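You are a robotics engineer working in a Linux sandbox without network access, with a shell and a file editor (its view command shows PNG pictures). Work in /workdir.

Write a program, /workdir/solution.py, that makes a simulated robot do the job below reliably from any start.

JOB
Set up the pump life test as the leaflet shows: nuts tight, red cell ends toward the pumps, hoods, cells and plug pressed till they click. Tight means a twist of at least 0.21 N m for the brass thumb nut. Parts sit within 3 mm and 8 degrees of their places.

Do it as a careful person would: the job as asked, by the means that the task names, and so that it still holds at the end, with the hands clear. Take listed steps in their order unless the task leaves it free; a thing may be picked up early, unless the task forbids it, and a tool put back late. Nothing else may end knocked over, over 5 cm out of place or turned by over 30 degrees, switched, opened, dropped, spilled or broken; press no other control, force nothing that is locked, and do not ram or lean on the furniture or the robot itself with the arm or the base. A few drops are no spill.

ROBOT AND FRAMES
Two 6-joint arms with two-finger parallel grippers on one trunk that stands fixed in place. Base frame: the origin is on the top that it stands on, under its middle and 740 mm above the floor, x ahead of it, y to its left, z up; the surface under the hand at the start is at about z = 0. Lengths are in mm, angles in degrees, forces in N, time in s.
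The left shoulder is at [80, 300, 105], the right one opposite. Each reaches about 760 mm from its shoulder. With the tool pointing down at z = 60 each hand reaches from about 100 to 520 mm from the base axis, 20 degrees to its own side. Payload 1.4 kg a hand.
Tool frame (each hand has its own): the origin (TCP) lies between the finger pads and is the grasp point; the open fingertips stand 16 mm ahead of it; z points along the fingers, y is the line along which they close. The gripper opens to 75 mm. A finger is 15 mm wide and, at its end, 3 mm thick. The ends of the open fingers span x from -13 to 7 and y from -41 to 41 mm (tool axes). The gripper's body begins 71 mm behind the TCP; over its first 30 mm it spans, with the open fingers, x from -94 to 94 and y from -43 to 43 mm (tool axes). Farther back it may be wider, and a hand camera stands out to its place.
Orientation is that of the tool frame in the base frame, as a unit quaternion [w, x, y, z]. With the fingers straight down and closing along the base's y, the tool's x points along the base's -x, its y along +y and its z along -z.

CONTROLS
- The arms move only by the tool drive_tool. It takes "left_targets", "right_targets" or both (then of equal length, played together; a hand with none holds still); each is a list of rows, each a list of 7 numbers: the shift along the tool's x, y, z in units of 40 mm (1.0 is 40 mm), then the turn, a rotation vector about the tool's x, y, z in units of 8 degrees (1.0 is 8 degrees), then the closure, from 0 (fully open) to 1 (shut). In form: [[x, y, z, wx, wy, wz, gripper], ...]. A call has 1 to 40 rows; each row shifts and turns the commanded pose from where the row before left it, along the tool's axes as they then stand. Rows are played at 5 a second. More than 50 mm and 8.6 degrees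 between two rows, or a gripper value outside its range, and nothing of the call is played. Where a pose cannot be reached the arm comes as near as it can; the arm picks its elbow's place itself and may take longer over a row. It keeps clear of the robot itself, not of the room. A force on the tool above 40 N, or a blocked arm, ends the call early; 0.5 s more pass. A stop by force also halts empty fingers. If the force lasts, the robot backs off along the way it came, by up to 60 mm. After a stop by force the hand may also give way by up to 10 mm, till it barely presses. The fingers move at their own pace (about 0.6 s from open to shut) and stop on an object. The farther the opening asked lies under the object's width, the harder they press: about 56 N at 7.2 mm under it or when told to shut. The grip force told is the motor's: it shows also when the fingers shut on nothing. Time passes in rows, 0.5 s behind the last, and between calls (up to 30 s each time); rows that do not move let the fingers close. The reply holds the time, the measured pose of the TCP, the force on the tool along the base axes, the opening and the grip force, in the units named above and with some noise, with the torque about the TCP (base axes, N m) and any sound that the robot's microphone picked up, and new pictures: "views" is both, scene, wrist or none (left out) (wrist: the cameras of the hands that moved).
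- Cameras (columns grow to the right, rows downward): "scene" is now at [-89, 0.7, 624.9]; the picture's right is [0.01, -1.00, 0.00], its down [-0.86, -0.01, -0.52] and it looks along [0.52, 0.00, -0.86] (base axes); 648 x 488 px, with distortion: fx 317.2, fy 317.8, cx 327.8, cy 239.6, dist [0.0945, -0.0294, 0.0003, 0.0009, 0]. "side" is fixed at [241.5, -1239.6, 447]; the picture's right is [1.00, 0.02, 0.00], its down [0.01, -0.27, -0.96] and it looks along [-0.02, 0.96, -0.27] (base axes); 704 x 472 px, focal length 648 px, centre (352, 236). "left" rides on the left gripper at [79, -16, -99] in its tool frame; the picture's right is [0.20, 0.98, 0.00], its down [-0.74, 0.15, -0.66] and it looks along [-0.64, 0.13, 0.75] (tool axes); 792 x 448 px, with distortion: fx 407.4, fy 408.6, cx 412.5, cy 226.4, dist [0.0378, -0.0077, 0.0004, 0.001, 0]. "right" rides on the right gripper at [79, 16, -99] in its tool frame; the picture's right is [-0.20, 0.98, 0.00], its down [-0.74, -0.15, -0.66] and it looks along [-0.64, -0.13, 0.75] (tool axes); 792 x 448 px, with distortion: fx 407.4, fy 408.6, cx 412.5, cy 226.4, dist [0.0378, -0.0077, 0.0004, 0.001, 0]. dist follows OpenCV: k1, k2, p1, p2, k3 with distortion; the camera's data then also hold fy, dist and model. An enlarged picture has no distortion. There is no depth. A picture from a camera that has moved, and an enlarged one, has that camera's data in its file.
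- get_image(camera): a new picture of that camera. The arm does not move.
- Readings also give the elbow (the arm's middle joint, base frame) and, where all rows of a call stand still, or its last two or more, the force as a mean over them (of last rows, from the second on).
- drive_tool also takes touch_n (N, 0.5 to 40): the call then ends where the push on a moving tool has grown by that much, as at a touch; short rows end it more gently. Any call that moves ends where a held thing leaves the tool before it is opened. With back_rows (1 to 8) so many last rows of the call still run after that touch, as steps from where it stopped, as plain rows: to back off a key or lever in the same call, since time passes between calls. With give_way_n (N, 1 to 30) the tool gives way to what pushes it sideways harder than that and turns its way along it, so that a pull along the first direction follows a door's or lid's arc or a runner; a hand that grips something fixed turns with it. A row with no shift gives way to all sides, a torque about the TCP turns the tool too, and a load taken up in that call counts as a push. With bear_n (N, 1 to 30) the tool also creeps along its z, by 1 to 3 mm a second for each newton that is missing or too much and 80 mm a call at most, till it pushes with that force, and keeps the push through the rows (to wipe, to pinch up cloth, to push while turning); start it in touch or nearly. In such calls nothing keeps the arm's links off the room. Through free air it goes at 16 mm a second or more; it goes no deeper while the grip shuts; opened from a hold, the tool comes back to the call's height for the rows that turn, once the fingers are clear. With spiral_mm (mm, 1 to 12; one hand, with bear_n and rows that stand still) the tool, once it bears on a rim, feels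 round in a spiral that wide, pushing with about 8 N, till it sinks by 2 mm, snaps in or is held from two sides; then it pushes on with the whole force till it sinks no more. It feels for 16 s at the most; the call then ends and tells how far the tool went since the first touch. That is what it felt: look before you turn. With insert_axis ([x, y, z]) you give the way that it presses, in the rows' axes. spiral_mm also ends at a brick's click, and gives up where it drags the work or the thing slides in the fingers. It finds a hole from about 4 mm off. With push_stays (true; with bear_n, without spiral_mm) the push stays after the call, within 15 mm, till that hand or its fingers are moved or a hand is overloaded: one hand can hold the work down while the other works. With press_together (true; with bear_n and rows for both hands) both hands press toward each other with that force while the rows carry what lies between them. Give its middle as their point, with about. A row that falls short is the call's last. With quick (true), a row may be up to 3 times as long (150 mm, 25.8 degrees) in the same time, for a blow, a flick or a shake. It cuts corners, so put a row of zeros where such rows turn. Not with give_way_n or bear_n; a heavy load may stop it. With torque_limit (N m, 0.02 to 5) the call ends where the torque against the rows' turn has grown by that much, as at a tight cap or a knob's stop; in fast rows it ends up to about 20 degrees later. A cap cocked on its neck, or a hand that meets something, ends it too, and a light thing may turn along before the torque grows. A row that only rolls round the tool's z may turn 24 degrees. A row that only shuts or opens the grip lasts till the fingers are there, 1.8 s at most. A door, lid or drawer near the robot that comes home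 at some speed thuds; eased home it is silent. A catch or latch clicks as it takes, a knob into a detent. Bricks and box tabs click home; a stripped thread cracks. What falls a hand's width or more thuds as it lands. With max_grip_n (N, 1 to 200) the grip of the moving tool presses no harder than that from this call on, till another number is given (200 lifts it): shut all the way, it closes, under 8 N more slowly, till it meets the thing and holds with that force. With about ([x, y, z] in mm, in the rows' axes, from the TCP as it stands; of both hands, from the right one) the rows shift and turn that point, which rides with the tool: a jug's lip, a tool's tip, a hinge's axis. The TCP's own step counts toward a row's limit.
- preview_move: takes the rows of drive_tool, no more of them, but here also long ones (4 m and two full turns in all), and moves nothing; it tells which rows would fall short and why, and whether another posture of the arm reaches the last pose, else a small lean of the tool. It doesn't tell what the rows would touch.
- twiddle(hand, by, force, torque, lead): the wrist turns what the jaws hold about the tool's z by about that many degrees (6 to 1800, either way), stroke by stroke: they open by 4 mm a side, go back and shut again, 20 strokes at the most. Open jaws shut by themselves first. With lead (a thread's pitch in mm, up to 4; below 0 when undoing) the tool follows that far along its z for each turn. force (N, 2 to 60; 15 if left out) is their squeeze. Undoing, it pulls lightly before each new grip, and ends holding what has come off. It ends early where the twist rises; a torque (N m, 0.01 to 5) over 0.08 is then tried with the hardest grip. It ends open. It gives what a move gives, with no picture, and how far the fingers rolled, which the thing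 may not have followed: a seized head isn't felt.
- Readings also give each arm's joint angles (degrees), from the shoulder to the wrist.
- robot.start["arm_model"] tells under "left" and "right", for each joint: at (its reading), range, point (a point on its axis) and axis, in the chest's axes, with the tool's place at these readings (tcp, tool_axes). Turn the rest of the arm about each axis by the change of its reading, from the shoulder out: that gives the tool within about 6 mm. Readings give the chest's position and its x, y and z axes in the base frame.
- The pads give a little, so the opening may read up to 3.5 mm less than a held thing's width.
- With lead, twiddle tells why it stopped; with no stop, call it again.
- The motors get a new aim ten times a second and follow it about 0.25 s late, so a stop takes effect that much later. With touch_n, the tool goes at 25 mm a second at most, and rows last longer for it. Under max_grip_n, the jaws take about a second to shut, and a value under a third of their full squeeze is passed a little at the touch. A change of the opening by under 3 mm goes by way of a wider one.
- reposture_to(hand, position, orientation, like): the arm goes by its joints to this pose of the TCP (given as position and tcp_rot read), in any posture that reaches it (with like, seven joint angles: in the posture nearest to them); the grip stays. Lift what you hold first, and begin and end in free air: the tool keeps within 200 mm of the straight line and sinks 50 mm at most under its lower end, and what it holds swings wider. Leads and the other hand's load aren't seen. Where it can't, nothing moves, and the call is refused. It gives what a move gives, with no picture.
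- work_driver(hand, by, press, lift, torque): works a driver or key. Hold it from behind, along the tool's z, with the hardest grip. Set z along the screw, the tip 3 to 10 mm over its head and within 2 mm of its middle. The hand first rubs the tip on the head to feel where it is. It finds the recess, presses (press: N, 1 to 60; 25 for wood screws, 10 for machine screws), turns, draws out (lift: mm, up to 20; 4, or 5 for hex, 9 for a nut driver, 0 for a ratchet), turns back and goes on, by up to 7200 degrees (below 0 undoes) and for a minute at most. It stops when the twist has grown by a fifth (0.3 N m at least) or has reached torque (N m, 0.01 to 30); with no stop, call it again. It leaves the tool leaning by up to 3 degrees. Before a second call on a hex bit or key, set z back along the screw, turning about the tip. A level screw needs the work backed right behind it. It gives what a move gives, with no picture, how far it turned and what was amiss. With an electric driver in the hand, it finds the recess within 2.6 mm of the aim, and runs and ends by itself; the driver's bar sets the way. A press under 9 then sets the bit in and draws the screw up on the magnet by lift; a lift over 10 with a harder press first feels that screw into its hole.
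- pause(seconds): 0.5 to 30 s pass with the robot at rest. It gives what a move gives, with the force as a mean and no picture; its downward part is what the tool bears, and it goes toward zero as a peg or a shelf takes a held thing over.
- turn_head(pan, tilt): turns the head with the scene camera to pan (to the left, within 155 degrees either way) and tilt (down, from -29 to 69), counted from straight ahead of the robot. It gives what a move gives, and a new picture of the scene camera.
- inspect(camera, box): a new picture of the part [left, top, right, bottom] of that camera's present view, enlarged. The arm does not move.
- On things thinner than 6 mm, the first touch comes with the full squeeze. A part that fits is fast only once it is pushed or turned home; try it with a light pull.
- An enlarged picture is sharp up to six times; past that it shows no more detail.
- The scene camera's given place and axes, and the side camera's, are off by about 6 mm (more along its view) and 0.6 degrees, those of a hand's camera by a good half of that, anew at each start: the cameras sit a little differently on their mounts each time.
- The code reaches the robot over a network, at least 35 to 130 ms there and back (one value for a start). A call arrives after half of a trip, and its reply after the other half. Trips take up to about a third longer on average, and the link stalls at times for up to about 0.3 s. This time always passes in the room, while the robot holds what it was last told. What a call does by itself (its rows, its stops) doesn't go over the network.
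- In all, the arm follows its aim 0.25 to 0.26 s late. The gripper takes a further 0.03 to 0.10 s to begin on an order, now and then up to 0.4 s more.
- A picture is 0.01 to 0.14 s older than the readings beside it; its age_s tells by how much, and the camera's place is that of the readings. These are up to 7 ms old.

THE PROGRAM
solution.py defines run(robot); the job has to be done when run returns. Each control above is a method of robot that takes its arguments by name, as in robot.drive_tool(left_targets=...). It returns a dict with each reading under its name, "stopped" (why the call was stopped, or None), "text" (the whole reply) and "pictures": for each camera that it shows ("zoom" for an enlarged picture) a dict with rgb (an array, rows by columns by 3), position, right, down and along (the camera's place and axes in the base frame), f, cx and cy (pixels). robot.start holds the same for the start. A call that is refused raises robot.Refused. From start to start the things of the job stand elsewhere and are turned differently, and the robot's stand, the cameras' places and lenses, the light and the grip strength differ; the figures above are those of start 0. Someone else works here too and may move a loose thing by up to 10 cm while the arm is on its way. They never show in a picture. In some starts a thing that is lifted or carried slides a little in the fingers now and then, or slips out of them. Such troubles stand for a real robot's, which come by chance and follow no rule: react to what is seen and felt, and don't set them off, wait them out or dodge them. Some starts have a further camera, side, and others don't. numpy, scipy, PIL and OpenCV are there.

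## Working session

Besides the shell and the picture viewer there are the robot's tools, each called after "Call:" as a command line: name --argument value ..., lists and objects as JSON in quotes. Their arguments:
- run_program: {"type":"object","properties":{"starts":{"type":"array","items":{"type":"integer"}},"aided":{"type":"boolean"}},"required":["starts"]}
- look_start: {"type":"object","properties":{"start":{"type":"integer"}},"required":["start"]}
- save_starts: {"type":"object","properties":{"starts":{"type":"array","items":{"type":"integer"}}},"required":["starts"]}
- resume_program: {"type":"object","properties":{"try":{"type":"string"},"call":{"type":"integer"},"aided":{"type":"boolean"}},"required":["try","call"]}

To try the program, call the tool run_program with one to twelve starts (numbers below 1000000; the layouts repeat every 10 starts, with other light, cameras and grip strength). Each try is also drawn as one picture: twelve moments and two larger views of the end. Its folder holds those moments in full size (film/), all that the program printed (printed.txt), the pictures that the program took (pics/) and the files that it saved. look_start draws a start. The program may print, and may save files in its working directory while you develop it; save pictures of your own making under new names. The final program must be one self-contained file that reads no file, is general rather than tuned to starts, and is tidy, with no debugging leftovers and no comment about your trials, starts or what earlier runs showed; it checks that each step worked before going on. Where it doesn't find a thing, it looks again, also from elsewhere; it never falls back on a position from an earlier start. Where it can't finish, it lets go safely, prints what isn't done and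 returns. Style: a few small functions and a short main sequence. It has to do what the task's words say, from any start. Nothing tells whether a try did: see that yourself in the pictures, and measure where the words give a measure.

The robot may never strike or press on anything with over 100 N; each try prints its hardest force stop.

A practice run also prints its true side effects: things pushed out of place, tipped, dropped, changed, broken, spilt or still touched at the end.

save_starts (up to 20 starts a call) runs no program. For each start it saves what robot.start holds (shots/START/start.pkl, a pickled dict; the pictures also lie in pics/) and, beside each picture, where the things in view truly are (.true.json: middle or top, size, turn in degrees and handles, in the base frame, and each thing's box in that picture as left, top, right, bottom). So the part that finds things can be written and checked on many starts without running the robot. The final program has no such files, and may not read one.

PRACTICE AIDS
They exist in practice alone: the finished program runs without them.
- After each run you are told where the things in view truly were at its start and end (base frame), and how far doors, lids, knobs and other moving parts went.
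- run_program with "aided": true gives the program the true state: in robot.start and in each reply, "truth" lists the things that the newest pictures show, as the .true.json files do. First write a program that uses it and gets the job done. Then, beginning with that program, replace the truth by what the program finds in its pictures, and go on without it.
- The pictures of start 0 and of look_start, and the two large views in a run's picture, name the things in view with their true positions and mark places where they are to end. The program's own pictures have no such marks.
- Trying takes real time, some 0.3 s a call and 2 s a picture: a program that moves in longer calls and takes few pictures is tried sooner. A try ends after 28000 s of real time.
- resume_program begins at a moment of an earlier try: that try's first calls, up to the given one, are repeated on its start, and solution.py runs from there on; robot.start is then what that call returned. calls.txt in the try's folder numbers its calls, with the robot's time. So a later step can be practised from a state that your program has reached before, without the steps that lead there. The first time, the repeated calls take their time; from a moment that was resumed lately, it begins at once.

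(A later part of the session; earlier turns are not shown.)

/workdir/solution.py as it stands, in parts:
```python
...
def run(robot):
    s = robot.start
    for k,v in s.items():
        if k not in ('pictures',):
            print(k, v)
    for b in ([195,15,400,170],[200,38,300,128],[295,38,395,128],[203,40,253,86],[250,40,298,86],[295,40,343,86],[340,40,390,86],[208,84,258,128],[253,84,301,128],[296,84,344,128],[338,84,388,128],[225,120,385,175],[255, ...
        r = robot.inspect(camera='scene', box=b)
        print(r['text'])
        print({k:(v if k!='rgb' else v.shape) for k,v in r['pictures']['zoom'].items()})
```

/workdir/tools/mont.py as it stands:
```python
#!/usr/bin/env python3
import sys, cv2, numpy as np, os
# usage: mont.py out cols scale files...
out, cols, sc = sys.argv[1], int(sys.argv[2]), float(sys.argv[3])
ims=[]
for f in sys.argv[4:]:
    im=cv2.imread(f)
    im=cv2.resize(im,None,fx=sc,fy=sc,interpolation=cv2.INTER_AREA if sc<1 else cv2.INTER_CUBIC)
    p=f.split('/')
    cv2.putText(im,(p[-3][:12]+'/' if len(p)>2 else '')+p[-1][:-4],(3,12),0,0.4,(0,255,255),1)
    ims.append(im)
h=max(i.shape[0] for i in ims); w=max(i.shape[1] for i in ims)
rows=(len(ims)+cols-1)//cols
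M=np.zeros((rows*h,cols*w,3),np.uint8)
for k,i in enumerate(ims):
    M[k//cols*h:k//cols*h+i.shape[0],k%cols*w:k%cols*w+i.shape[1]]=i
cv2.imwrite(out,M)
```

View /workdir/tmp/a.png

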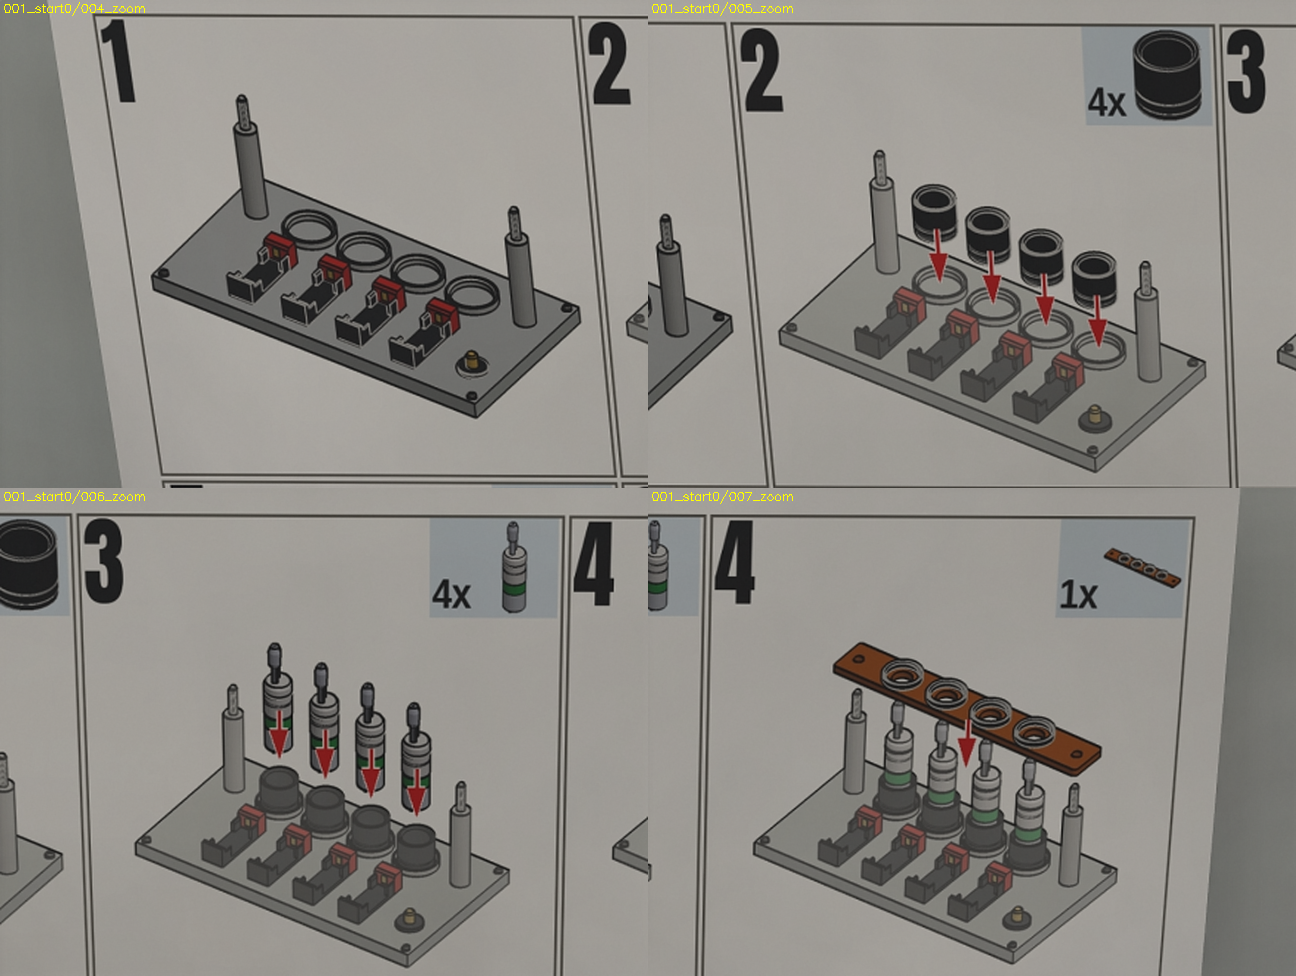

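View /workdir/tmp/b.png

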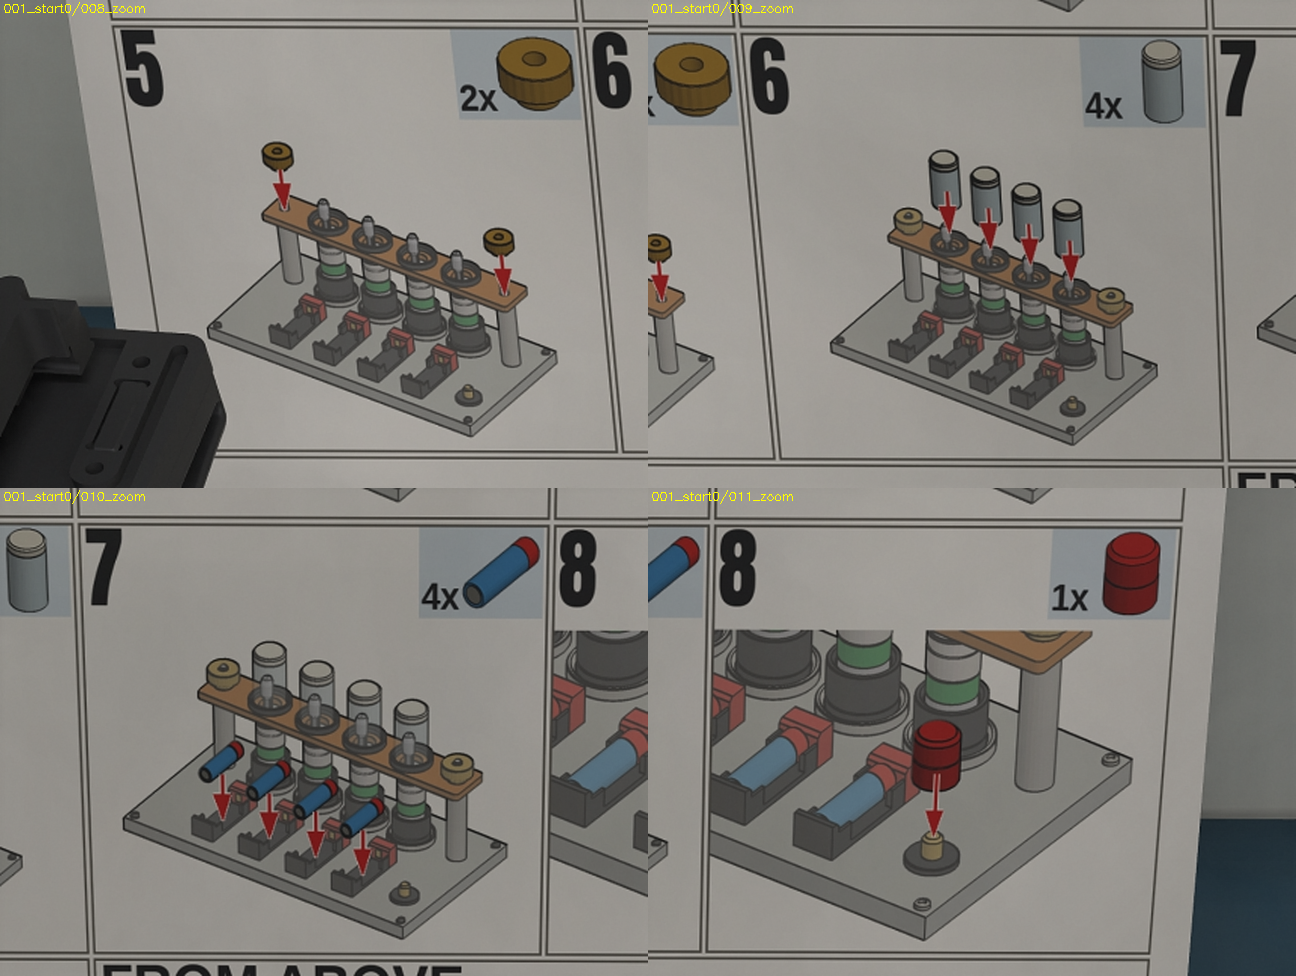

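View /workdir/tmp/c.png

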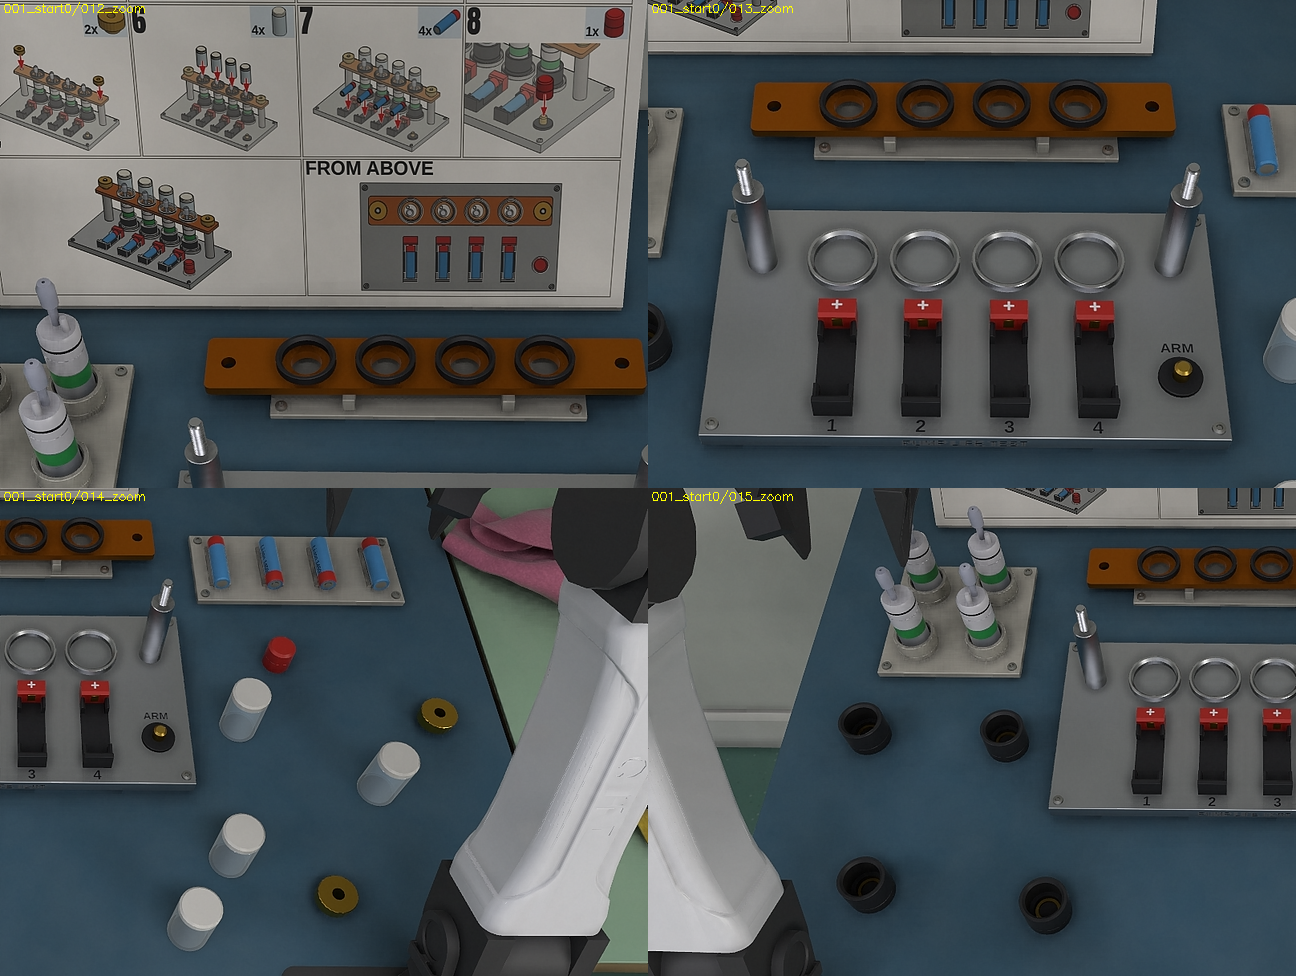

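```bash
cd /workdir; cat > tmp/x.py <<'E'
import pickle, json, cv2, numpy as np
ims=[]
for s in range(20):
    d=pickle.load(open(f'shots/{s}/start.pkl','rb'))
    p=d['pictures']['scene']
    print(s, list(d['pictures']), p['rgb'].shape, p['position'], p['along'], p['f'], d['pictures']['left']['rgb'].shape, d['pictures']['left']['f'], d['left_position'], d['right_position'], d['chest position'], d['head pan, tilt'])
    im=p['rgb'][:, :, ::-1][0:380,100:560].copy()
    cv2.putText(im,str(s),(5,20),0,0.7,(0,255,255),2)
    ims.append(im)
M=np.vstack([np.hstack(ims[i*4:i*4+4]) for i in range(3)])
cv2.imwrite('tmp/a.png',M)
M=np.vstack([np.hstack(ims[i*4:i*4+4]) for i in range(3,5)])
cv2.imwrite('tmp/b.png',M)
for s in range(11):
    T={}
    for c in ('scene','left','right','side'):
        try:
            for t in json.load(open(f'shots/{s}/pics/000_{c}.true.json'))['things']:
                T[(t['name'],tuple(t['centre']))]=t
        except Exception as e: pass
    print(s, '; '.join(f"{k[0].split()[-1]} {int(k[1][0])},{int(k[1][1])}"+(f" y{int(t['yaw'])}" if 'cell' in k[0] or 'bar' in k[0] else '') for k,t in sorted(T.items())))
E
python3 tmp/x.py
```

```text
0 ['scene', 'right', 'left', 'side'] (488, 648, 3) [-89.    0.7 624.9] [ 0.5176  0.0049 -0.8556] 317.2 (448, 792, 3) 407.4 [396.6, 295.7, 120.8] [396.5, -295.4, 124.7] [0.1, 0.2, 105.1] [0.5, 58.8]
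1 ['scene', 'right', 'left', 'side'] (488, 648, 3) [-93.7  -8.5 620.9] [ 0.4636 -0.0593 -0.884 ] 239.5 (448, 792, 3) 407.4 [396.0, 295.3, 122.8] [395.7, -295.9, 125.6] [0.1, 0.0, 105.0] [-7.3, 62.1]
2 ['scene', 'right', 'left', 'side'] (488, 648, 3) [-93.1   1.7 620.9] [ 0.4668  0.0113 -0.8843] 240.2 (448, 792, 3) 407.4 [397.9, 295.3, 114.8] [397.0, -295.9, 124.3] [-0.1, -0.2, 104.9] [1.4, 62.2]
3 ['scene', 'right', 'left', 'side'] (488, 648, 3) [-82.1  -9.7 633.5] [ 0.6078 -0.0755 -0.7905] 262.7 (448, 792, 3) 407.4 [395.8, 295.2, 121.6] [396.8, -295.6, 124.0] [-0.1, -0.0, 105.0] [-7.1, 52.2]
4 ['scene', 'right', 'left', 'side'] (488, 648, 3) [-90.8   3.3 623.2] [ 0.4959  0.0237 -0.8681] 330.1 (448, 792, 3) 407.4 [398.0, 295.9, 117.4] [396.7, -296.0, 127.6] [0.1, 0.1, 104.9] [2.7, 60.2]
5 ['scene', 'right', 'left', 'side'] (488, 648, 3) [-82.   -7.8 633.5] [ 0.6083 -0.0603 -0.7914] 246.0 (448, 792, 3) 407.4 [393.8, 295.2, 124.7] [397.8, -295.9, 127.0] [-0.1, 0.3, 105.0] [-5.7, 52.3]
6 ['scene', 'right', 'left', 'side'] (488, 648, 3) [-97.9  -8.8 617.3] [ 0.4131 -0.0588 -0.9088] 291.3 (448, 792, 3) 407.4 [396.9, 295.9, 130.8] [393.4, -295.5, 128.7] [-0.1, -0.0, 105.2] [-8.1, 65.3]
7 ['scene', 'right', 'left', 'side'] (488, 648, 3) [-87.2   1.  626.8] [ 0.5402  0.0074 -0.8415] 256.5 (448, 792, 3) 407.4 [395.5, 295.8, 126.3] [394.2, -295.9, 126.3] [0.0, 0.2, 105.0] [0.8, 57.3]
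8 ['scene', 'right', 'left', 'side'] (488, 648, 3) [-90.8   9.5 623.7] [ 0.498   0.0685 -0.8645] 254.9 (448, 792, 3) 407.4 [392.8, 295.8, 122.9] [396.3, -295.4, 124.2] [0.0, -0.1, 105.1] [7.8, 59.8]
9 ['scene', 'right', 'left', 'side'] (488, 648, 3) [-89.7   5.4 624.5] [ 0.5105  0.0387 -0.859 ] 253.4 (448, 792, 3) 407.4 [396.0, 295.0, 120.7] [397.0, -295.6, 124.2] [0.2, -0.0, 105.0] [4.3, 59.2]
10 ['scene', 'right', 'left', 'side'] (488, 648, 3) [-89.3  -6.9 625. ] [ 0.5156 -0.0497 -0.8554] 312.7 (448, 792, 3) 407.4 [396.2, 295.6, 121.0] [396.6, -295.1, 124.6] [0.1, -0.0, 105.0] [-5.5, 58.8]
11 ['scene', 'right', 'left', 'side'] (488, 648, 3) [-88.6   6.2 625.6] [ 0.5243  0.0452 -0.8504] 310.3 (448, 792, 3) 407.4 [396.3, 295.4, 122.7] [395.8, -295.9, 125.9] [0.1, 0.1, 105.1] [4.9, 58.3]
12 ['scene', 'right', 'left', 'side'] (488, 648, 3) [-87.2  -3.4 627. ] [ 0.541  -0.026  -0.8407] 297.4 (448, 792, 3) 407.4 [397.7, 295.4, 115.0] [397.1, -296.0, 124.4] [0.0, 0.1, 105.1] [-2.7, 57.2]
13 ['scene', 'right', 'left', 'side'] (488, 648, 3) [-9.19e+01 -5.00e-01  6.22e+02] [ 0.4815 -0.004  -0.8764] 244.2 (448, 792, 3) 407.4 [396.1, 295.3, 121.4] [396.8, -295.5, 124.4] [-0.1, 0.1, 105.1] [-0.5, 61.2]
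14 ['scene', 'right', 'left', 'side'] (488, 648, 3) [-82.8   7.2 632.3] [ 0.597   0.0555 -0.8003] 257.7 (448, 792, 3) 407.4 [397.5, 295.8, 117.1] [396.8, -295.9, 127.5] [0.0, -0.1, 105.0] [5.3, 53.2]
15 ['scene', 'right', 'left', 'side'] (488, 648, 3) [-86.3   5.2 628. ] [ 0.5525  0.0389 -0.8326] 253.7 (448, 792, 3) 407.4 [394.3, 295.3, 124.9] [397.8, -295.7, 126.8] [-0.1, 0.1, 105.0] [4.0, 56.4]
16 ['scene', 'right', 'left', 'side'] (488, 648, 3) [-92.9  -9.7 621.7] [ 0.4734 -0.0686 -0.8782] 278.2 (448, 792, 3) 407.4 [396.9, 296.0, 131.2] [393.3, -295.6, 128.9] [-0.0, -0.1, 104.9] [-8.2, 61.4]
17 ['scene', 'right', 'left', 'side'] (488, 648, 3) [-88.2  -3.2 625.9] [ 0.5284 -0.0234 -0.8487] 290.9 (448, 792, 3) 407.4 [395.5, 295.6, 126.5] [394.2, -296.1, 126.5] [0.0, -0.1, 104.9] [-2.5, 58.1]
18 ['scene', 'right', 'left', 'side'] (488, 648, 3) [-86.5   1.5 626.4] [ 0.5436  0.0117 -0.8393] 304.4 (448, 792, 3) 407.4 [393.0, 295.8, 122.8] [396.3, -295.3, 124.2] [0.1, -0.1, 105.1] [1.2, 57.1]
19 ['scene', 'right', 'left', 'side'] (488, 648, 3) [-88.   -4.8 626.1] [ 0.5312 -0.035  -0.8465] 327.6 (448, 792, 3) 407.4 [395.9, 294.9, 121.2] [396.8, -295.5, 124.4] [-0.0, -0.1, 105.0] [-3.8, 57.8]
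0 cell 450,-336 y-90; cell 450,-290 y90; cell 450,-244 y90; cell 450,-198 y-90; bar 470,-3 y-89; socket 151,137; socket 166,268; socket 294,186; socket 300,299; pump 390,215; pump 390,275; pump 450,215; pump 450,275; hood 119,-139; hood 174,-175; hood 288,-196
1 cell 400,-286 y-90; cell 400,-194 y90; cell 400,-148 y-90; cell 403,-255 y90; bar 420,45 y-90; socket 131,213; socket 137,330; socket 194,246; socket 267,269; pump 340,265; pump 340,325; pump 400,265; pump 400,325; hood 148,-124; hood 151,-254; hood 154,-180
2 cell 439,-336 y-91; cell 450,-244 y90; cell 450,-198 y-90; cell 457,-275 y90; bar 470,-5 y-90; socket 150,241; socket 156,110; socket 277,271; socket 291,204; pump 390,215; pump 390,275; pump 450,215; pump 450,275; hood 181,-186; hood 238,-269; hood 351,-194
3 cell 437,-259 y89; cell 450,-336 y-90; cell 450,-290 y90; cell 450,-198 y-90; bar 473,-3 y-90; socket 154,97; socket 155,184; socket 196,301; socket 236,228; pump 390,215; pump 390,275; pump 450,215; pump 450,275; hood 155,-158; hood 245,-293; hood 378,-214
4 cell 399,-286 y-91; cell 400,-240 y90; cell 400,-194 y90; cell 400,-148 y-90; bar 420,45 y-90; socket 115,199; socket 198,267; socket 200,329; socket 273,301; pump 340,265; pump 340,325; pump 400,265; pump 400,325; hood 90,-123; hood 104,-43; hood 181,-149
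5 cell 450,-286 y-90; cell 450,-240 y90; cell 450,-148 y-90; cell 451,-213 y90; bar 470,45 y-90; socket 154,260; socket 178,147; socket 222,313; socket 294,294; pump 390,265; pump 390,325; pump 450,265; pump 450,325; hood 109,-60; hood 127,-223; hood 360,-166
6 cell 450,-336 y-90; cell 450,-305 y90; cell 450,-244 y90; cell 450,-198 y-90; bar 470,-5 y-90; socket 115,79; socket 165,239; socket 234,282; socket 260,195; pump 390,215; pump 390,275; pump 450,215; pump 450,275; hood 119,-206; hood 163,-139; hood 238,-231
7 cell 450,-336 y-90; cell 450,-290 y90; cell 450,-244 y90; cell 450,-198 y-90; bar 470,-5 y-90; socket 168,270; socket 177,146; socket 222,250; socket 294,246; pump 390,215; pump 390,275; pump 450,215; pump 450,275; hood 138,-160; hood 226,-219; hood 284,-222
8 cell 450,-336 y-90; cell 450,-290 y90; cell 450,-244 y90; cell 450,-198 y-90; bar 470,-5 y-90; socket 150,264; socket 219,189; socket 293,276; socket 321,211; pump 390,215; pump 390,275; pump 450,215; pump 450,275; hood 198,-207; hood 272,-223; hood 345,-325
9 cell 450,-336 y-90; cell 450,-290 y90; cell 450,-244 y90; cell 450,-198 y-90; bar 470,-5 y-90; socket 185,210; socket 249,300; socket 253,195; socket 305,333; pump 390,215; pump 390,275; pump 450,215; pump 450,275; hood 184,-155; hood 245,-215; hood 300,-213
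10 cell 450,-336 y-90; cell 450,-290 y90; cell 450,-244 y90; cell 450,-198 y-90; bar 470,-3 y-89; socket 151,137; socket 166,268; socket 294,186; socket 300,299; pump 390,215; pump 390,275; pump 450,215; pump 450,275; hood 119,-139; hood 174,-175; hood 288,-196
```

View /workdir/tmp/a.png

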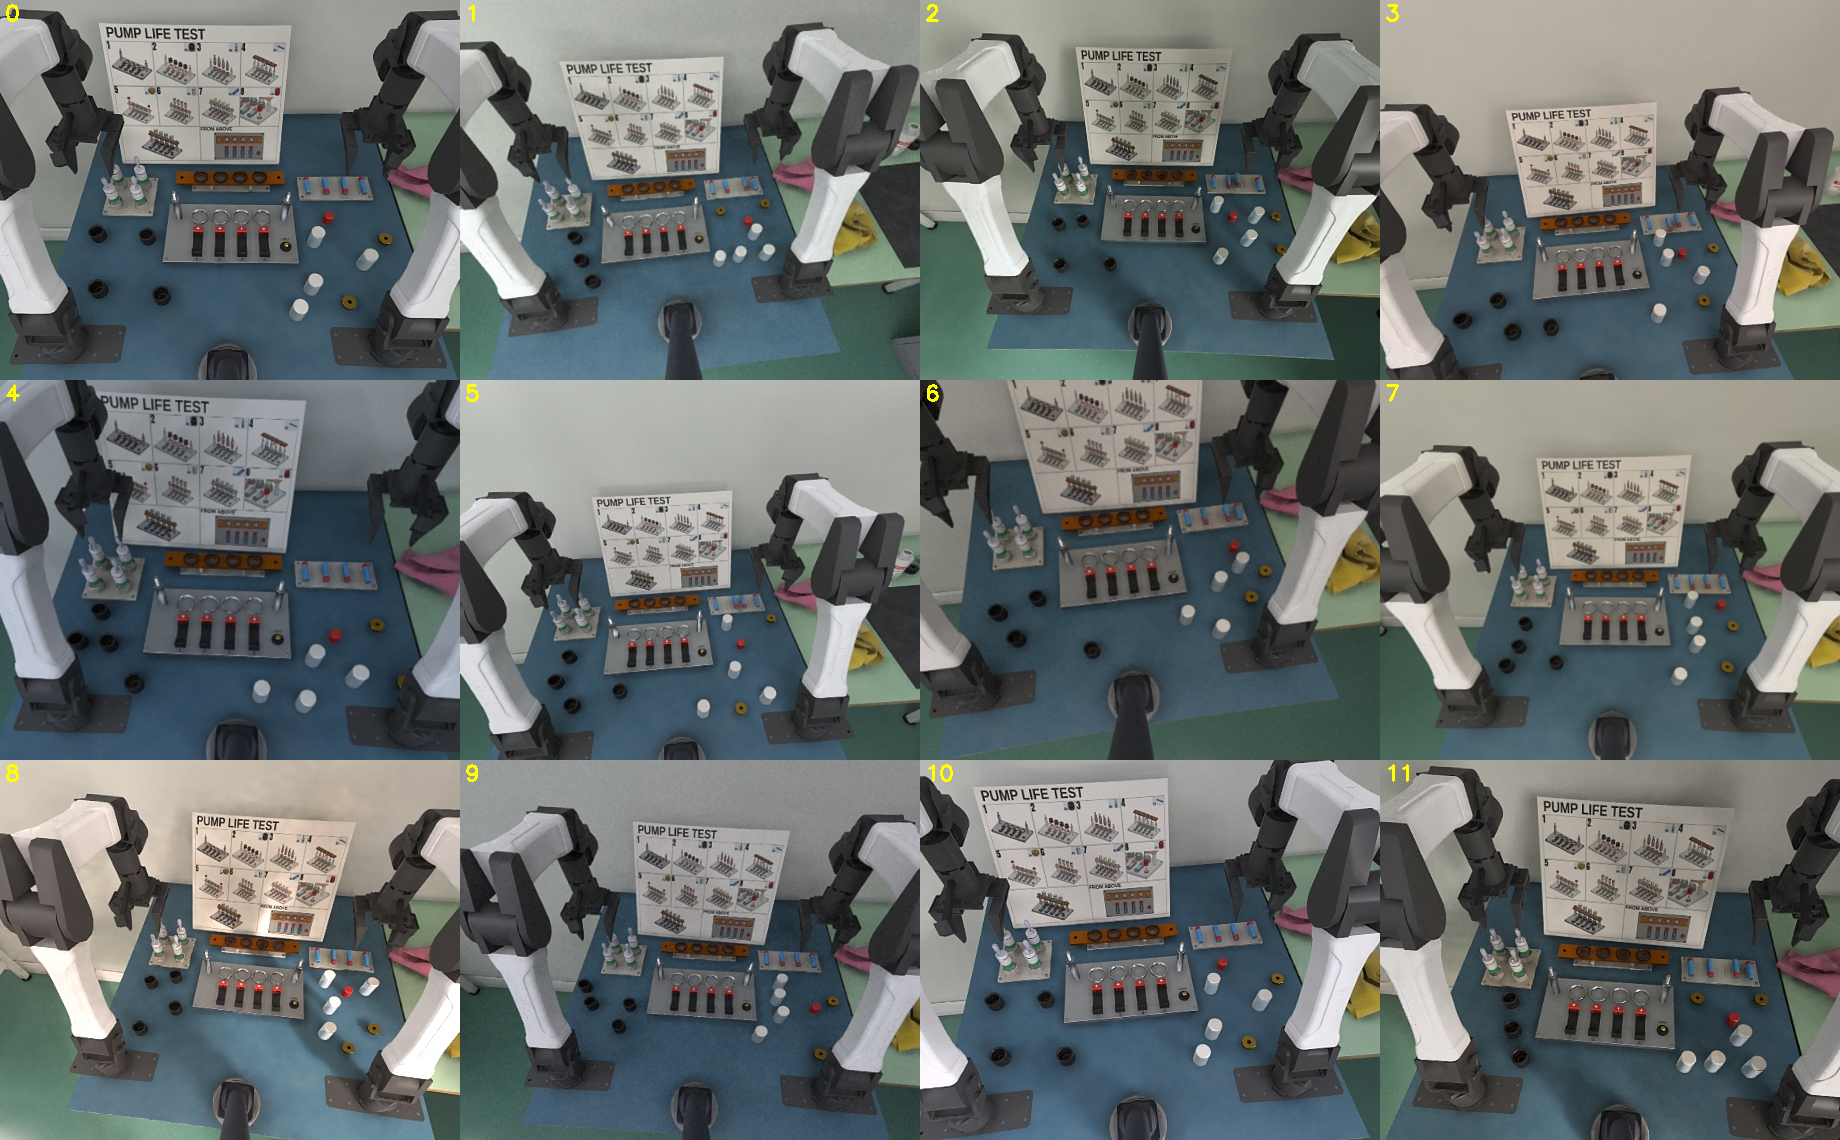

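```bash
cd /workdir; cat > solution.py <<'E'
import pickle, time, os
import numpy as np
from scipy.spatial.transform import Rotation as Rot
np.set_printoptions(precision=2, suppress=True, linewidth=200)
DOWN=np.diag([-1.,1,-1])
def ori(yaw=0,lean=0,side=0):
    return Rot.from_euler('ZYX',[yaw,-lean,side],degrees=True).as_matrix()@DOWN
LOG=[]
class Arm:
    def __init__(s,robot,name):
        s.r=robot; s.n=name; s.read(robot.start); s.cp,s.cR=s.p.copy(),s.R.copy(); s.g=0
    def read(s,r):
        s.last=r; s.p=np.array(r[s.n+'_position']); q=r[s.n+'_tcp_rot']; s.R=Rot.from_quat(q[1:]+q[:1]).as_matrix()
        LOG.append({k:v for k,v in r.items() if k!='pictures'})
    def go(s,p,R,step=30,hold=0,**kw):
        p=np.array(p,float); w=Rot.from_matrix(s.cR.T@R).as_rotvec()
        n=int(max(1,np.ceil(np.linalg.norm(p-s.cp)/step),np.ceil(np.degrees(np.linalg.norm(w))/7)))
        rows=[];Rk=s.cR
        for k in range(n):
            rows.append([*(Rk.T@(p-s.cp)/n/40),*(np.degrees(w)/n/8),s.g]); Rk=Rk@Rot.from_rotvec(w/n).as_matrix()
        rows+=[[0]*6+[s.g]]*hold
        t=time.time()
        r=s.r.drive_tool(**{s.n+'_targets':[[float(x) for x in r] for r in rows]},**kw)
        s.cp,s.cR=p,R; s.read(r)
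        print(s.n,'t',r['time_s'],'cmd',p,'err',s.p-p,np.degrees(Rot.from_matrix(s.R@R.T).as_rotvec()),'F',r[s.n+'_ft_force'],r['stopped'],'real %.1f'%(time.time()-t))
        return r
def run(robot):
    print(os.getcwd())
    a=Arm(robot,'right')
    for i in range(3): r=a.go(a.cp,a.cR)
    print(r['text']); print(list(r))
    a.go([396,-295,180],ori())
    for i in range(3): a.go(a.cp,a.cR)
    a.go([330,-50,160],ori(),views='both')
    for i in range(2): a.go(a.cp,a.cR)
    for d in ([1,0,0],[0,1,0],[0,0,1]):
        for sg in (1,-1):
            for i in range(6): a.go(a.cp+sg*1.5*np.array(d),a.cR)
    for g in (0.2,0.4,0.6,0.8,1,0):
        a.g=g
        r=a.go(a.cp,a.cR,views='wrist'); print(r['right_finger_gap'],r['right_finger_force'])
    print(r['text'])
    r=robot.inspect(camera='side',box=[300,50,560,330])
    r=robot.inspect(camera='side',box=[340,230,460,330])
    r=robot.inspect(camera='side',box=[440,270,560,380])
    r=robot.inspect(camera='side',box=[340,290,460,380])
    r=robot.preview_move(right_targets=[[0,0,0,0,0,20,0]]); print(r)
    pickle.dump(LOG,open('log.pkl','wb'))
E
```

```text
(no output)
```

Call:
run_program --starts '[0]'

```text
start 0: the program ran to its end; ended at 47 s after 57 calls; force stops 0; side effects: none; picture: runs/003_start0/film.png
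truly, at the start (base frame, mm): clamp bar middle [470.0, -3.0, 20.0], turned -89.0 degrees; contact socket middle [166.0, 268.0, 13.0], turned -88.0 degrees; green-banded pump middle [390.0, 275.0, 55.0], turned -90.0 degrees; contact socket middle [151.0, 137.0, 13.0], turned -119.0 degrees; green-banded pump middle [450.0, 275.0, 55.0], turned -20.0 degrees; contact socket middle [300.0, 299.0, 13.0], turned -96.0 degrees; green-banded pump middle [390.0, 215.0, 55.0], turned 50.0 degrees; contact socket middle [294.0, 186.0, 13.0], turned -80.0 degrees; green-banded pump middle [450.0, 215.0, 55.0], turned 120.0 degrees; blue battery cell middle [450.0, -198.0, 13.0], turned -90.0 degrees; mist hood middle [119.0, -139.0, 25.0], turned -59.0 degrees; blue battery cell middle [450.0, -244.0, 13.0], turned 90.0 degrees; mist hood middle [174.0, -175.0, 25.0], turned -73.0 degrees; blue battery cell middle [450.0, -290.0, 13.0], turned 90.0 degrees; mist hood middle [288.0, -196.0, 25.0], turned -112.0 degrees; blue battery cell middle [450.0, -336.0, 13.0], turned -90.0 degrees
truly, at the end (base frame, mm): clamp bar middle [470.0, -3.0, 20.0], turned -89.0 degrees; contact socket middle [166.0, 268.0, 13.0], turned -88.0 degrees; green-banded pump middle [390.0, 275.0, 55.0], turned -90.0 degrees; contact socket middle [151.0, 137.0, 13.0], turned -119.0 degrees; green-banded pump middle [450.0, 275.0, 55.0], turned -20.0 degrees; contact socket middle [300.0, 299.0, 13.0], turned -96.0 degrees; green-banded pump middle [390.0, 215.0, 55.0], turned 50.0 degrees; contact socket middle [294.0, 186.0, 13.0], turned -80.0 degrees; green-banded pump middle [450.0, 215.0, 55.0], turned 120.0 degrees; blue battery cell middle [450.0, -198.0, 13.0], turned -90.0 degrees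; mist hood middle [119.0, -139.0, 25.0], turned -59.0 degrees; blue battery cell middle [450.0, -244.0, 13.0], turned 90.0 degrees; mist hood middle [174.0, -175.0, 25.0], turned -73.0 degrees; blue battery cell middle [450.0, -290.0, 13.0], turned 90.0 degrees; mist hood middle [288.0, -196.0, 25.0], turned -112.0 degrees; blue battery cell middle [450.0, -336.0, 13.0], turned -90.0 degrees
50. 166.] err [ -1.8   1.8 -28. ] [ 0.23  1.03 -0.11] F [0.2, 0.6, -0.6] None real 0.9
right t 37.6 cmd [330.  -50.  164.5] err [ -1.4   2.2 -26.5] [ 0.34  1.03 -0.11] F [1.7, 2.3, 0.8] None real 0.6
right t 38.5 cmd [330. -50. 163.] err [ -1.4   1.7 -26.6] [ 0.23  1.03 -0.11] F [1.8, 2.0, 2.0] None real 0.5
right t 39.3 cmd [330.  -50.  161.5] err [ -1.2   1.9 -26.3] [ 0.34  1.03 -0.11] F [1.3, 1.4, 1.1] None real 0.6
right t 40.1 cmd [330. -50. 160.] err [ -1.1   1.8 -27.5] [ 0.23  1.03 -0.11] F [1.8, 2.8, 0.7] None real 0.5
right t 41.2 cmd [330. -50. 160.] err [ -1.4   1.2 -28.1] [ 0.11  0.92 -0.11] F [2.4, 1.6, 0.6] None real 1.4
60.0 0.0
right t 42.2 cmd [330. -50. 160.] err [ -1.3   1.  -28.2] [ 0.11  1.03 -0.11] F [1.2, 2.1, 0.7] None real 1.3
45.0 0.1
right t 43.2 cmd [330. -50. 160.] err [ -1.3   0.9 -28.2] [ 0.11  1.03 -0.11] F [1.3, 1.7, 0.3] None real 1.4
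30.0 0.1
right t 44.1 cmd [330. -50. 160.] err [ -1.3   0.9 -28.2] [ 0.11  1.03 -0.11] F [1.0, 1.1, 0.2] None real 1.3
15.0 0.1
right t 45.2 cmd [330. -50. 160.] err [ -1.3   0.9 -28.1] [ 0.11  1.03 -0.11] F [0.8, 0.3, -0.1] None real 1.3
0.0 42.8
right t 46.4 cmd [330. -50. 160.] err [ -1.4   1.  -28.1] [ 0.11  1.03 -0.11] F [0.3, 0.9, -0.8] None real 1.6
75.0 0.1
time_s: 46.4
left_position: [396.6, 295.5, 120.8]
left_tcp_rot: [-0.004, -0.001, 1.0, -0.004]
left_ft_force: [0.4, -0.4, -0.5]
left_mean force: [0.2, -0.01, 0.07]
left_ft_torque: [-0.02, -0.01, -0.02]
left_finger_gap: 75.0
left_finger_force: 0.1
left_joint angles: [0.5, 24.8, 0.0, 75.3, 80.4, 89.6, 0.5]
left_elbow: [191.0, 299.1, 345.1]
right_position: [328.6, -49.0, 131.9]
right_tcp_rot: [-0.009, 0.001, 1.0, 0.001]
right_ft_force: [0.3, 0.9, -0.8]
right_mean force: [0.25, 0.43, 0.04]
right_ft_torque: [0.01, 0.04, 0.01]
right_finger_gap: 75.0
right_finger_force: 0.1
right_joint angles: [38.5, 30.7, 0.0, 64.0, 86.0, 89.3, 38.6]
right_elbow: [180.9, -203.9, 331.9]
right joints allow a turn about the tool's z of: [80.0, -160.0]
chest position: [0.1, 0.2, 105.1]
chest axes: [[1.0, 0.0, 0.0], [0.0, 1.0, 0.0], [0.0, 0.0, 1.0]]
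head pan, tilt: [0.5, 58.8]
{'stopped': None, 'text': 'right hand would fall short: row 1 (row 1: joint 6 at its end (1 is at the shoulder); short by 2.0 mm and 78.0 degrees; no clear posture reaches the last pose from here)', 'right hand would fall short': 'row 1 (row 1: joint 6 at its end (1 is at the shoulder); short by 2.0 mm and 78.0 degrees; no clear posture reaches the last pose from here)', 'pictures': {}}
```

```bash
cd /workdir; ls runs/002*/ runs/002*/pics; cat runs/002*/printed.txt | cut -c1-400; head -5 runs/002*/calls.txt | cut -c1-300
```

```text
ls: cannot access 'runs/002*/': No such file or directory
ls: cannot access 'runs/002*/pics': No such file or directory
cat: 'runs/002*/printed.txt': No such file or directory
head: cannot open 'runs/002*/calls.txt' for reading: No such file or directory
```

```bash
cd /workdir; ls runs/003*/ runs/003*/pics | tr '\n' ' '; head -72 runs/003*/printed.txt | cut -c1-400 | grep -v ^left_; head -5 runs/003*/calls.txt | cut -c1-300
```

```text
runs/003_start0/: calls.txt film film.png log.pkl pics printed.txt solution.py  runs/003_start0/pics: 000_left.json 000_left.png 000_right.json 000_right.png 000_scene.json 000_scene.png 000_side.json 000_side.png 009_right.json 009_right.png 009_scene.json 009_scene.png 053_right.json 053_right.png 055_right.json 055_right.png 056_right.json 056_right.png 057_right.json 057_right.png 058_right.json 058_right.png 059_right.json 059_right.png 061_zoom.json 061_zoom.png 062_zoom.json 062_zoom.png 063_zoom.json 063_zoom.png 064_zoom.json 064_zoom.png /workdir/runs/003_start0
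right t 0.8 cmd [ 396.5 -295.4  124.7] err [0.  0.3 0. ] [ 0.   -0.    0.11] F [-0.2, -0.1, 0.7] None real 0.6
right t 1.7 cmd [ 396.5 -295.4  124.7] err [0.  0.3 0. ] [ 0.   -0.    0.11] F [0.0, -0.1, 0.1] None real 0.5
right t 2.5 cmd [ 396.5 -295.4  124.7] err [0.  0.3 0. ] [ 0.   -0.    0.11] F [-0.2, -0.6, 0.4] None real 0.5
time_s: 2.5
right_position: [396.5, -295.1, 124.7]
right_tcp_rot: [-0.009, 0.0, 1.0, 0.004]
right_ft_force: [-0.2, -0.6, 0.4]
right_mean force: [-0.04, -0.03, 0.19]
right_ft_torque: [0.02, -0.01, -0.02]
right_finger_gap: 75.0
right_finger_force: 0.0
right_joint angles: [0.6, 25.5, 0.0, 73.6, 81.9, 89.5, 0.6]
right_elbow: [192.9, -299.1, 343.0]
right joints allow a turn about the tool's z of: [120.0, -120.0]
chest position: [0.1, 0.2, 105.1]
chest axes: [[1.0, 0.0, 0.0], [0.0, 1.0, 0.0], [0.0, 0.0, 1.0]]
head pan, tilt: [0.5, 58.8]
['stopped', 'text', 'time_s', 'left_position', 'left_tcp_rot', 'left_ft_force', 'left_mean force', 'left_ft_torque', 'left_finger_gap', 'left_finger_force', 'left_joint angles', 'left_elbow', 'right_position', 'right_tcp_rot', 'right_ft_force', 'right_mean force', 'right_ft_torque', 'right_finger_gap', 'right_finger_force', 'right_joint angles', 'right_elbow', "right joints allow a turn about the 
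right t 3.5 cmd [ 396. -295.  180.] err [ -0.7   0.  -29.3] [0.46 0.57 0.  ] F [-3.2, 0.5, -2.4] None real 0.6
right t 4.3 cmd [ 396. -295.  180.] err [ -0.7   0.  -29.2] [0.46 0.57 0.  ] F [-3.1, 0.0, -1.2] None real 0.5
right t 5.2 cmd [ 396. -295.  180.] err [ -0.6   0.  -29.2] [0.46 0.57 0.  ] F [-2.6, -0.9, -1.6] None real 0.6
right t 6.0 cmd [ 396. -295.  180.] err [ -0.6   0.  -29.1] [0.46 0.46 0.  ] F [-2.9, -0.9, -1.0] None real 0.8
right t 8.4 cmd [330. -50. 160.] err [ -0.8  -1.1 -24.9] [0.92 0.46 0.11] F [-4.4, -4.3, -3.0] None real 3.1
right t 9.3 cmd [330. -50. 160.] err [ -0.9  -0.5 -24.7] [0.92 0.34 0.23] F [-2.4, -3.3, -1.9] None real 0.5
right t 10.1 cmd [330. -50. 160.] err [ -0.9  -0.4 -24.7] [0.92 0.34 0.23] F [-2.1, -1.9, -1.6] None real 0.6
right t 10.9 cmd [331.5 -50.  160. ] err [ -1.7   0.2 -24.3] [0.92 0.34 0.23] F [-3.5, -4.2, -2.6] None real 0.5
right t 11.8 cmd [333. -50. 160.] err [ -2.1   0.3 -24.5] [0.8  0.46 0.11] F [-4.7, -4.1, -1.2] None real 0.6
right t 12.6 cmd [334.5 -50.  160. ] err [ -2.    0.2 -23.9] [0.8  0.46 0.  ] F [-3.1, -2.5, -1.8] None real 0.4
right t 13.4 cmd [336. -50. 160.] err [ -2.3   0.6 -24.2] [0.8  0.34 0.  ] F [-2.7, -1.7, -1.2] None real 0.5
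right t 14.3 cmd [337.5 -50.  160. ] err [ -2.9   1.5 -24.3] [ 0.92  0.34 -0.11] F [-3.6, -2.2, -0.8] None real 0.8
right t 15.1 cmd [339. -50. 160.] err [ -3.1   1.9 -24.7] [ 0.8   0.46 -0.11] F [-4.6, -2.7, -1.5] None real 0.6
right t 15.9 cmd [337.5 -50.  160. ] err [ -1.3   2.2 -24.3] [ 0.92  0.34 -0.11] F [-0.5, -1.0, -0.2] None real 0.6
right t 16.8 cmd [336. -50. 160.] err [  0.    2.  -24.6] [ 0.92  0.34 -0.11] F [1.0, 2.0, 0.8] None real 0.6
right t 17.6 cmd [334.5 -50.  160. ] err [  1.    2.3 -24.6] [0.8  0.34 0.  ] F [1.5, 0.5, 1.6] None real 0.5
right t 18.4 cmd [333. -50. 160.] err [  0.8   1.2 -26.7] [0.46 0.69 0.  ] F [1.6, 0.4, 1.0] None real 0.5
right t 19.3 cmd [331.5 -50.  160. ] err [  0.2   0.4 -28.7] [0.23 1.15 0.11] F [2.0, 2.6, 1.5] None real 0.6
right t 20.1 cmd [330. -50. 160.] err [  0.1  -0.2 -28.3] [0.23 1.15 0.11] F [4.1, 3.8, 1.8] None real 0.9
right t 20.9 cmd [330.  -48.5 160. ] err [  0.   -1.5 -28.4] [0.23 1.15 0.11] F [1.4, 0.6, 2.3] None real 0.5
right t 21.8 cmd [330. -47. 160.] err [ -0.8  -1.6 -28.5] [0.11 1.15 0.11] F [0.6, -0.6, -1.3] None real 0.6
right t 22.6 cmd [330.  -45.5 160. ] err [ -1.6  -2.5 -28.3] [0.11 1.15 0.11] F [-1.1, -1.1, -1.3] None real 0.5
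right t 23.4 cmd [330. -44. 160.] err [ -0.4  -2.2 -26.4] [0.46 0.8  0.11] F [-3.4, -4.0, -2.0] None real 0.5
right t 24.4 cmd [330.  -42.5 160. ] err [ -0.2  -1.6 -24.7] [0.69 0.46 0.11] F [-1.5, -1.3, -0.1] None real 0.5
right t 25.2 cmd [330. -41. 160.] err [ -0.5  -2.4 -24.4] [0.8  0.46 0.11] F [-2.1, -2.1, -2.2] None real 0.7
right t 26.0 cmd [330.  -42.5 160. ] err [ -0.4  -0.9 -24.3] [0.8  0.46 0.11] F [-1.2, -0.6, -0.9] None real 0.5
right t 26.8 cmd [330. -44. 160.] err [  0.    0.1 -24.4] [0.8  0.46 0.11] F [0.0, 0.2, -1.2] None real 0.5
right t 27.7 cmd [330.  -45.5 160. ] err [ -0.1   1.8 -24.3] [0.8  0.46 0.  ] F [0.7, 1.1, 1.0] None real 0.4
right t 28.5 cmd [330. -47. 160.] err [ -0.1   1.3 -25.8] [ 0.57  0.57 -0.11] F [3.2, 2.9, 0.9] None real 0.5
right t 29.3 cmd [330.  -48.5 160. ] err [ -1.    2.3 -26.9] [ 0.46  0.92 -0.11] F [2.0, 2.6, 2.3] None real 0.4
right t 30.2 cmd [330. -50. 160.] err [ -1.6   2.6 -27.8] [ 0.23  1.15 -0.11] F [2.6, 2.5, 1.5] None real 0.4
right t 31.0 cmd [330.  -50.  161.5] err [ -1.6   2.5 -29.3] [ 0.23  1.15 -0.11] F [0.4, 0.6, 0.4] None real 0.7
right t 31.8 cmd [330. -50. 163.] err [ -1.8   2.3 -30.7] [ 0.23  1.26 -0.11] F [-0.1, 0.2, -1.5] None real 0.4
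right t 32.6 cmd [330.  -50.  164.5] err [ -2.4   2.  -32.1] [ 0.11  1.26 -0.11] F [-0.6, 1.1, -0.6] None real 0.5
right t 33.5 cmd [330. -50. 166.] err [ -2.1   2.  -30.7] [ 0.23  1.26 -0.11] F [-1.3, -0.7, -1.3] None real 0.4
right t 34.3 cmd [330.  -50.  167.5] err [ -2.3   1.7 -31. ] [ 0.11  1.26 -0.11] F [-2.1, -1.3, -2.2] None real 0.5
right t 35.1 cmd [330. -50. 169.] err [ -2.1   1.7 -31. ] [ 0.23  1.15 -0.11] F [-0.4, -0.5, -0.7] None real 0.5
right t 36.0 cmd [330.  -50.  167.5] err [ -1.9   1.7 -29.5] [ 0.23  1.15 -0.11] F [-1.5, -0.2, -0.8] None real 0.5
right t 36.8 cmd [330. -50. 166.] err [ -1.8   1.8 -28. ] [ 0.23  1.03 -0.11] F [0.2, 0.6, -0.6] None real 0.9
right t 37.6 cmd [330.  -50.  164.5] err [ -1.4   2.2 -26.5] [ 0.34  1.03 -0.11] F [1.7, 2.3, 0.8] None real 0.6
right t 38.5 cmd [330. -50. 163.] err [ -1.4   1.7 -26.6] [ 0.23  1.03 -0.11] F [1.8, 2.0, 2.0] None real 0.5
right t 39.3 cmd [330.  -50.  161.5] err [ -1.2   1.9 -26.3] [ 0.34  1.03 -0.11] F [1.3, 1.4, 1.1] None real 0.6
right t 40.1 cmd [330. -50. 160.] err [ -1.1   1.8 -27.5] [ 0.23  1.03 -0.11] F [1.8, 2.8, 0.7] None real 0.5
right t 41.2 cmd [330. -50. 160.] err [ -1.4   1.2 -28.1] [ 0.11  0.92 -0.11] F [2.4, 1.6, 0.6] None real 1.4
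1 0.8 s drive_tool
2 1.7 s drive_tool
3 2.5 s drive_tool
4 3.5 s drive_tool
5 4.3 s drive_tool
```

```bash
cd /workdir; P=runs/003_start0/pics; tools/mont.py tmp/a.png 2 1 $P/009_right.png $P/055_right.png $P/057_right.png $P/058_right.png; tools/mont.py tmp/b.png 2 1 $P/06[1-4]_zoom.png; python3 -c "
import pickle
L=pickle.load(open('runs/003_start0/log.pkl','rb'))
print(L[4]['text'])"
```

```text
time_s: 3.5
left_position: [396.7, 295.4, 120.8]
left_tcp_rot: [-0.004, 0.0, 1.0, -0.004]
left_ft_force: [-0.6, -0.3, 0.7]
left_ft_torque: [-0.01, 0.03, 0.01]
left_finger_gap: 75.0
left_finger_force: 0.0
left_joint angles: [0.5, 24.8, 0.0, 75.3, 80.4, 89.6, 0.5]
left_elbow: [191.0, 299.1, 345.1]
right_position: [395.3, -295.0, 150.7]
right_tcp_rot: [-0.005, 0.0, 1.0, 0.004]
right_ft_force: [-3.2, 0.5, -2.4]
right_ft_torque: [0.0, -0.02, 0.03]
right_finger_gap: 75.0
right_finger_force: 0.0
right_joint angles: [0.5, 25.6, 0.0, 67.4, 87.6, 89.5, 0.6]
right_elbow: [194.0, -299.1, 343.1]
right hand out of reach, approached as far as the arm can: row 2 (row 2: joint 4 at its end (1 is at the shoulder); short by 27.0 mm and 0.0 degrees)
right joints allow a turn about the tool's z of: [120.0, -120.0]
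chest position: [0.1, 0.2, 105.1]
chest axes: [[1.0, 0.0, 0.0], [0.0, 1.0, 0.0], [0.0, 0.0, 1.0]]
head pan, tilt: [0.5, 58.8]
```

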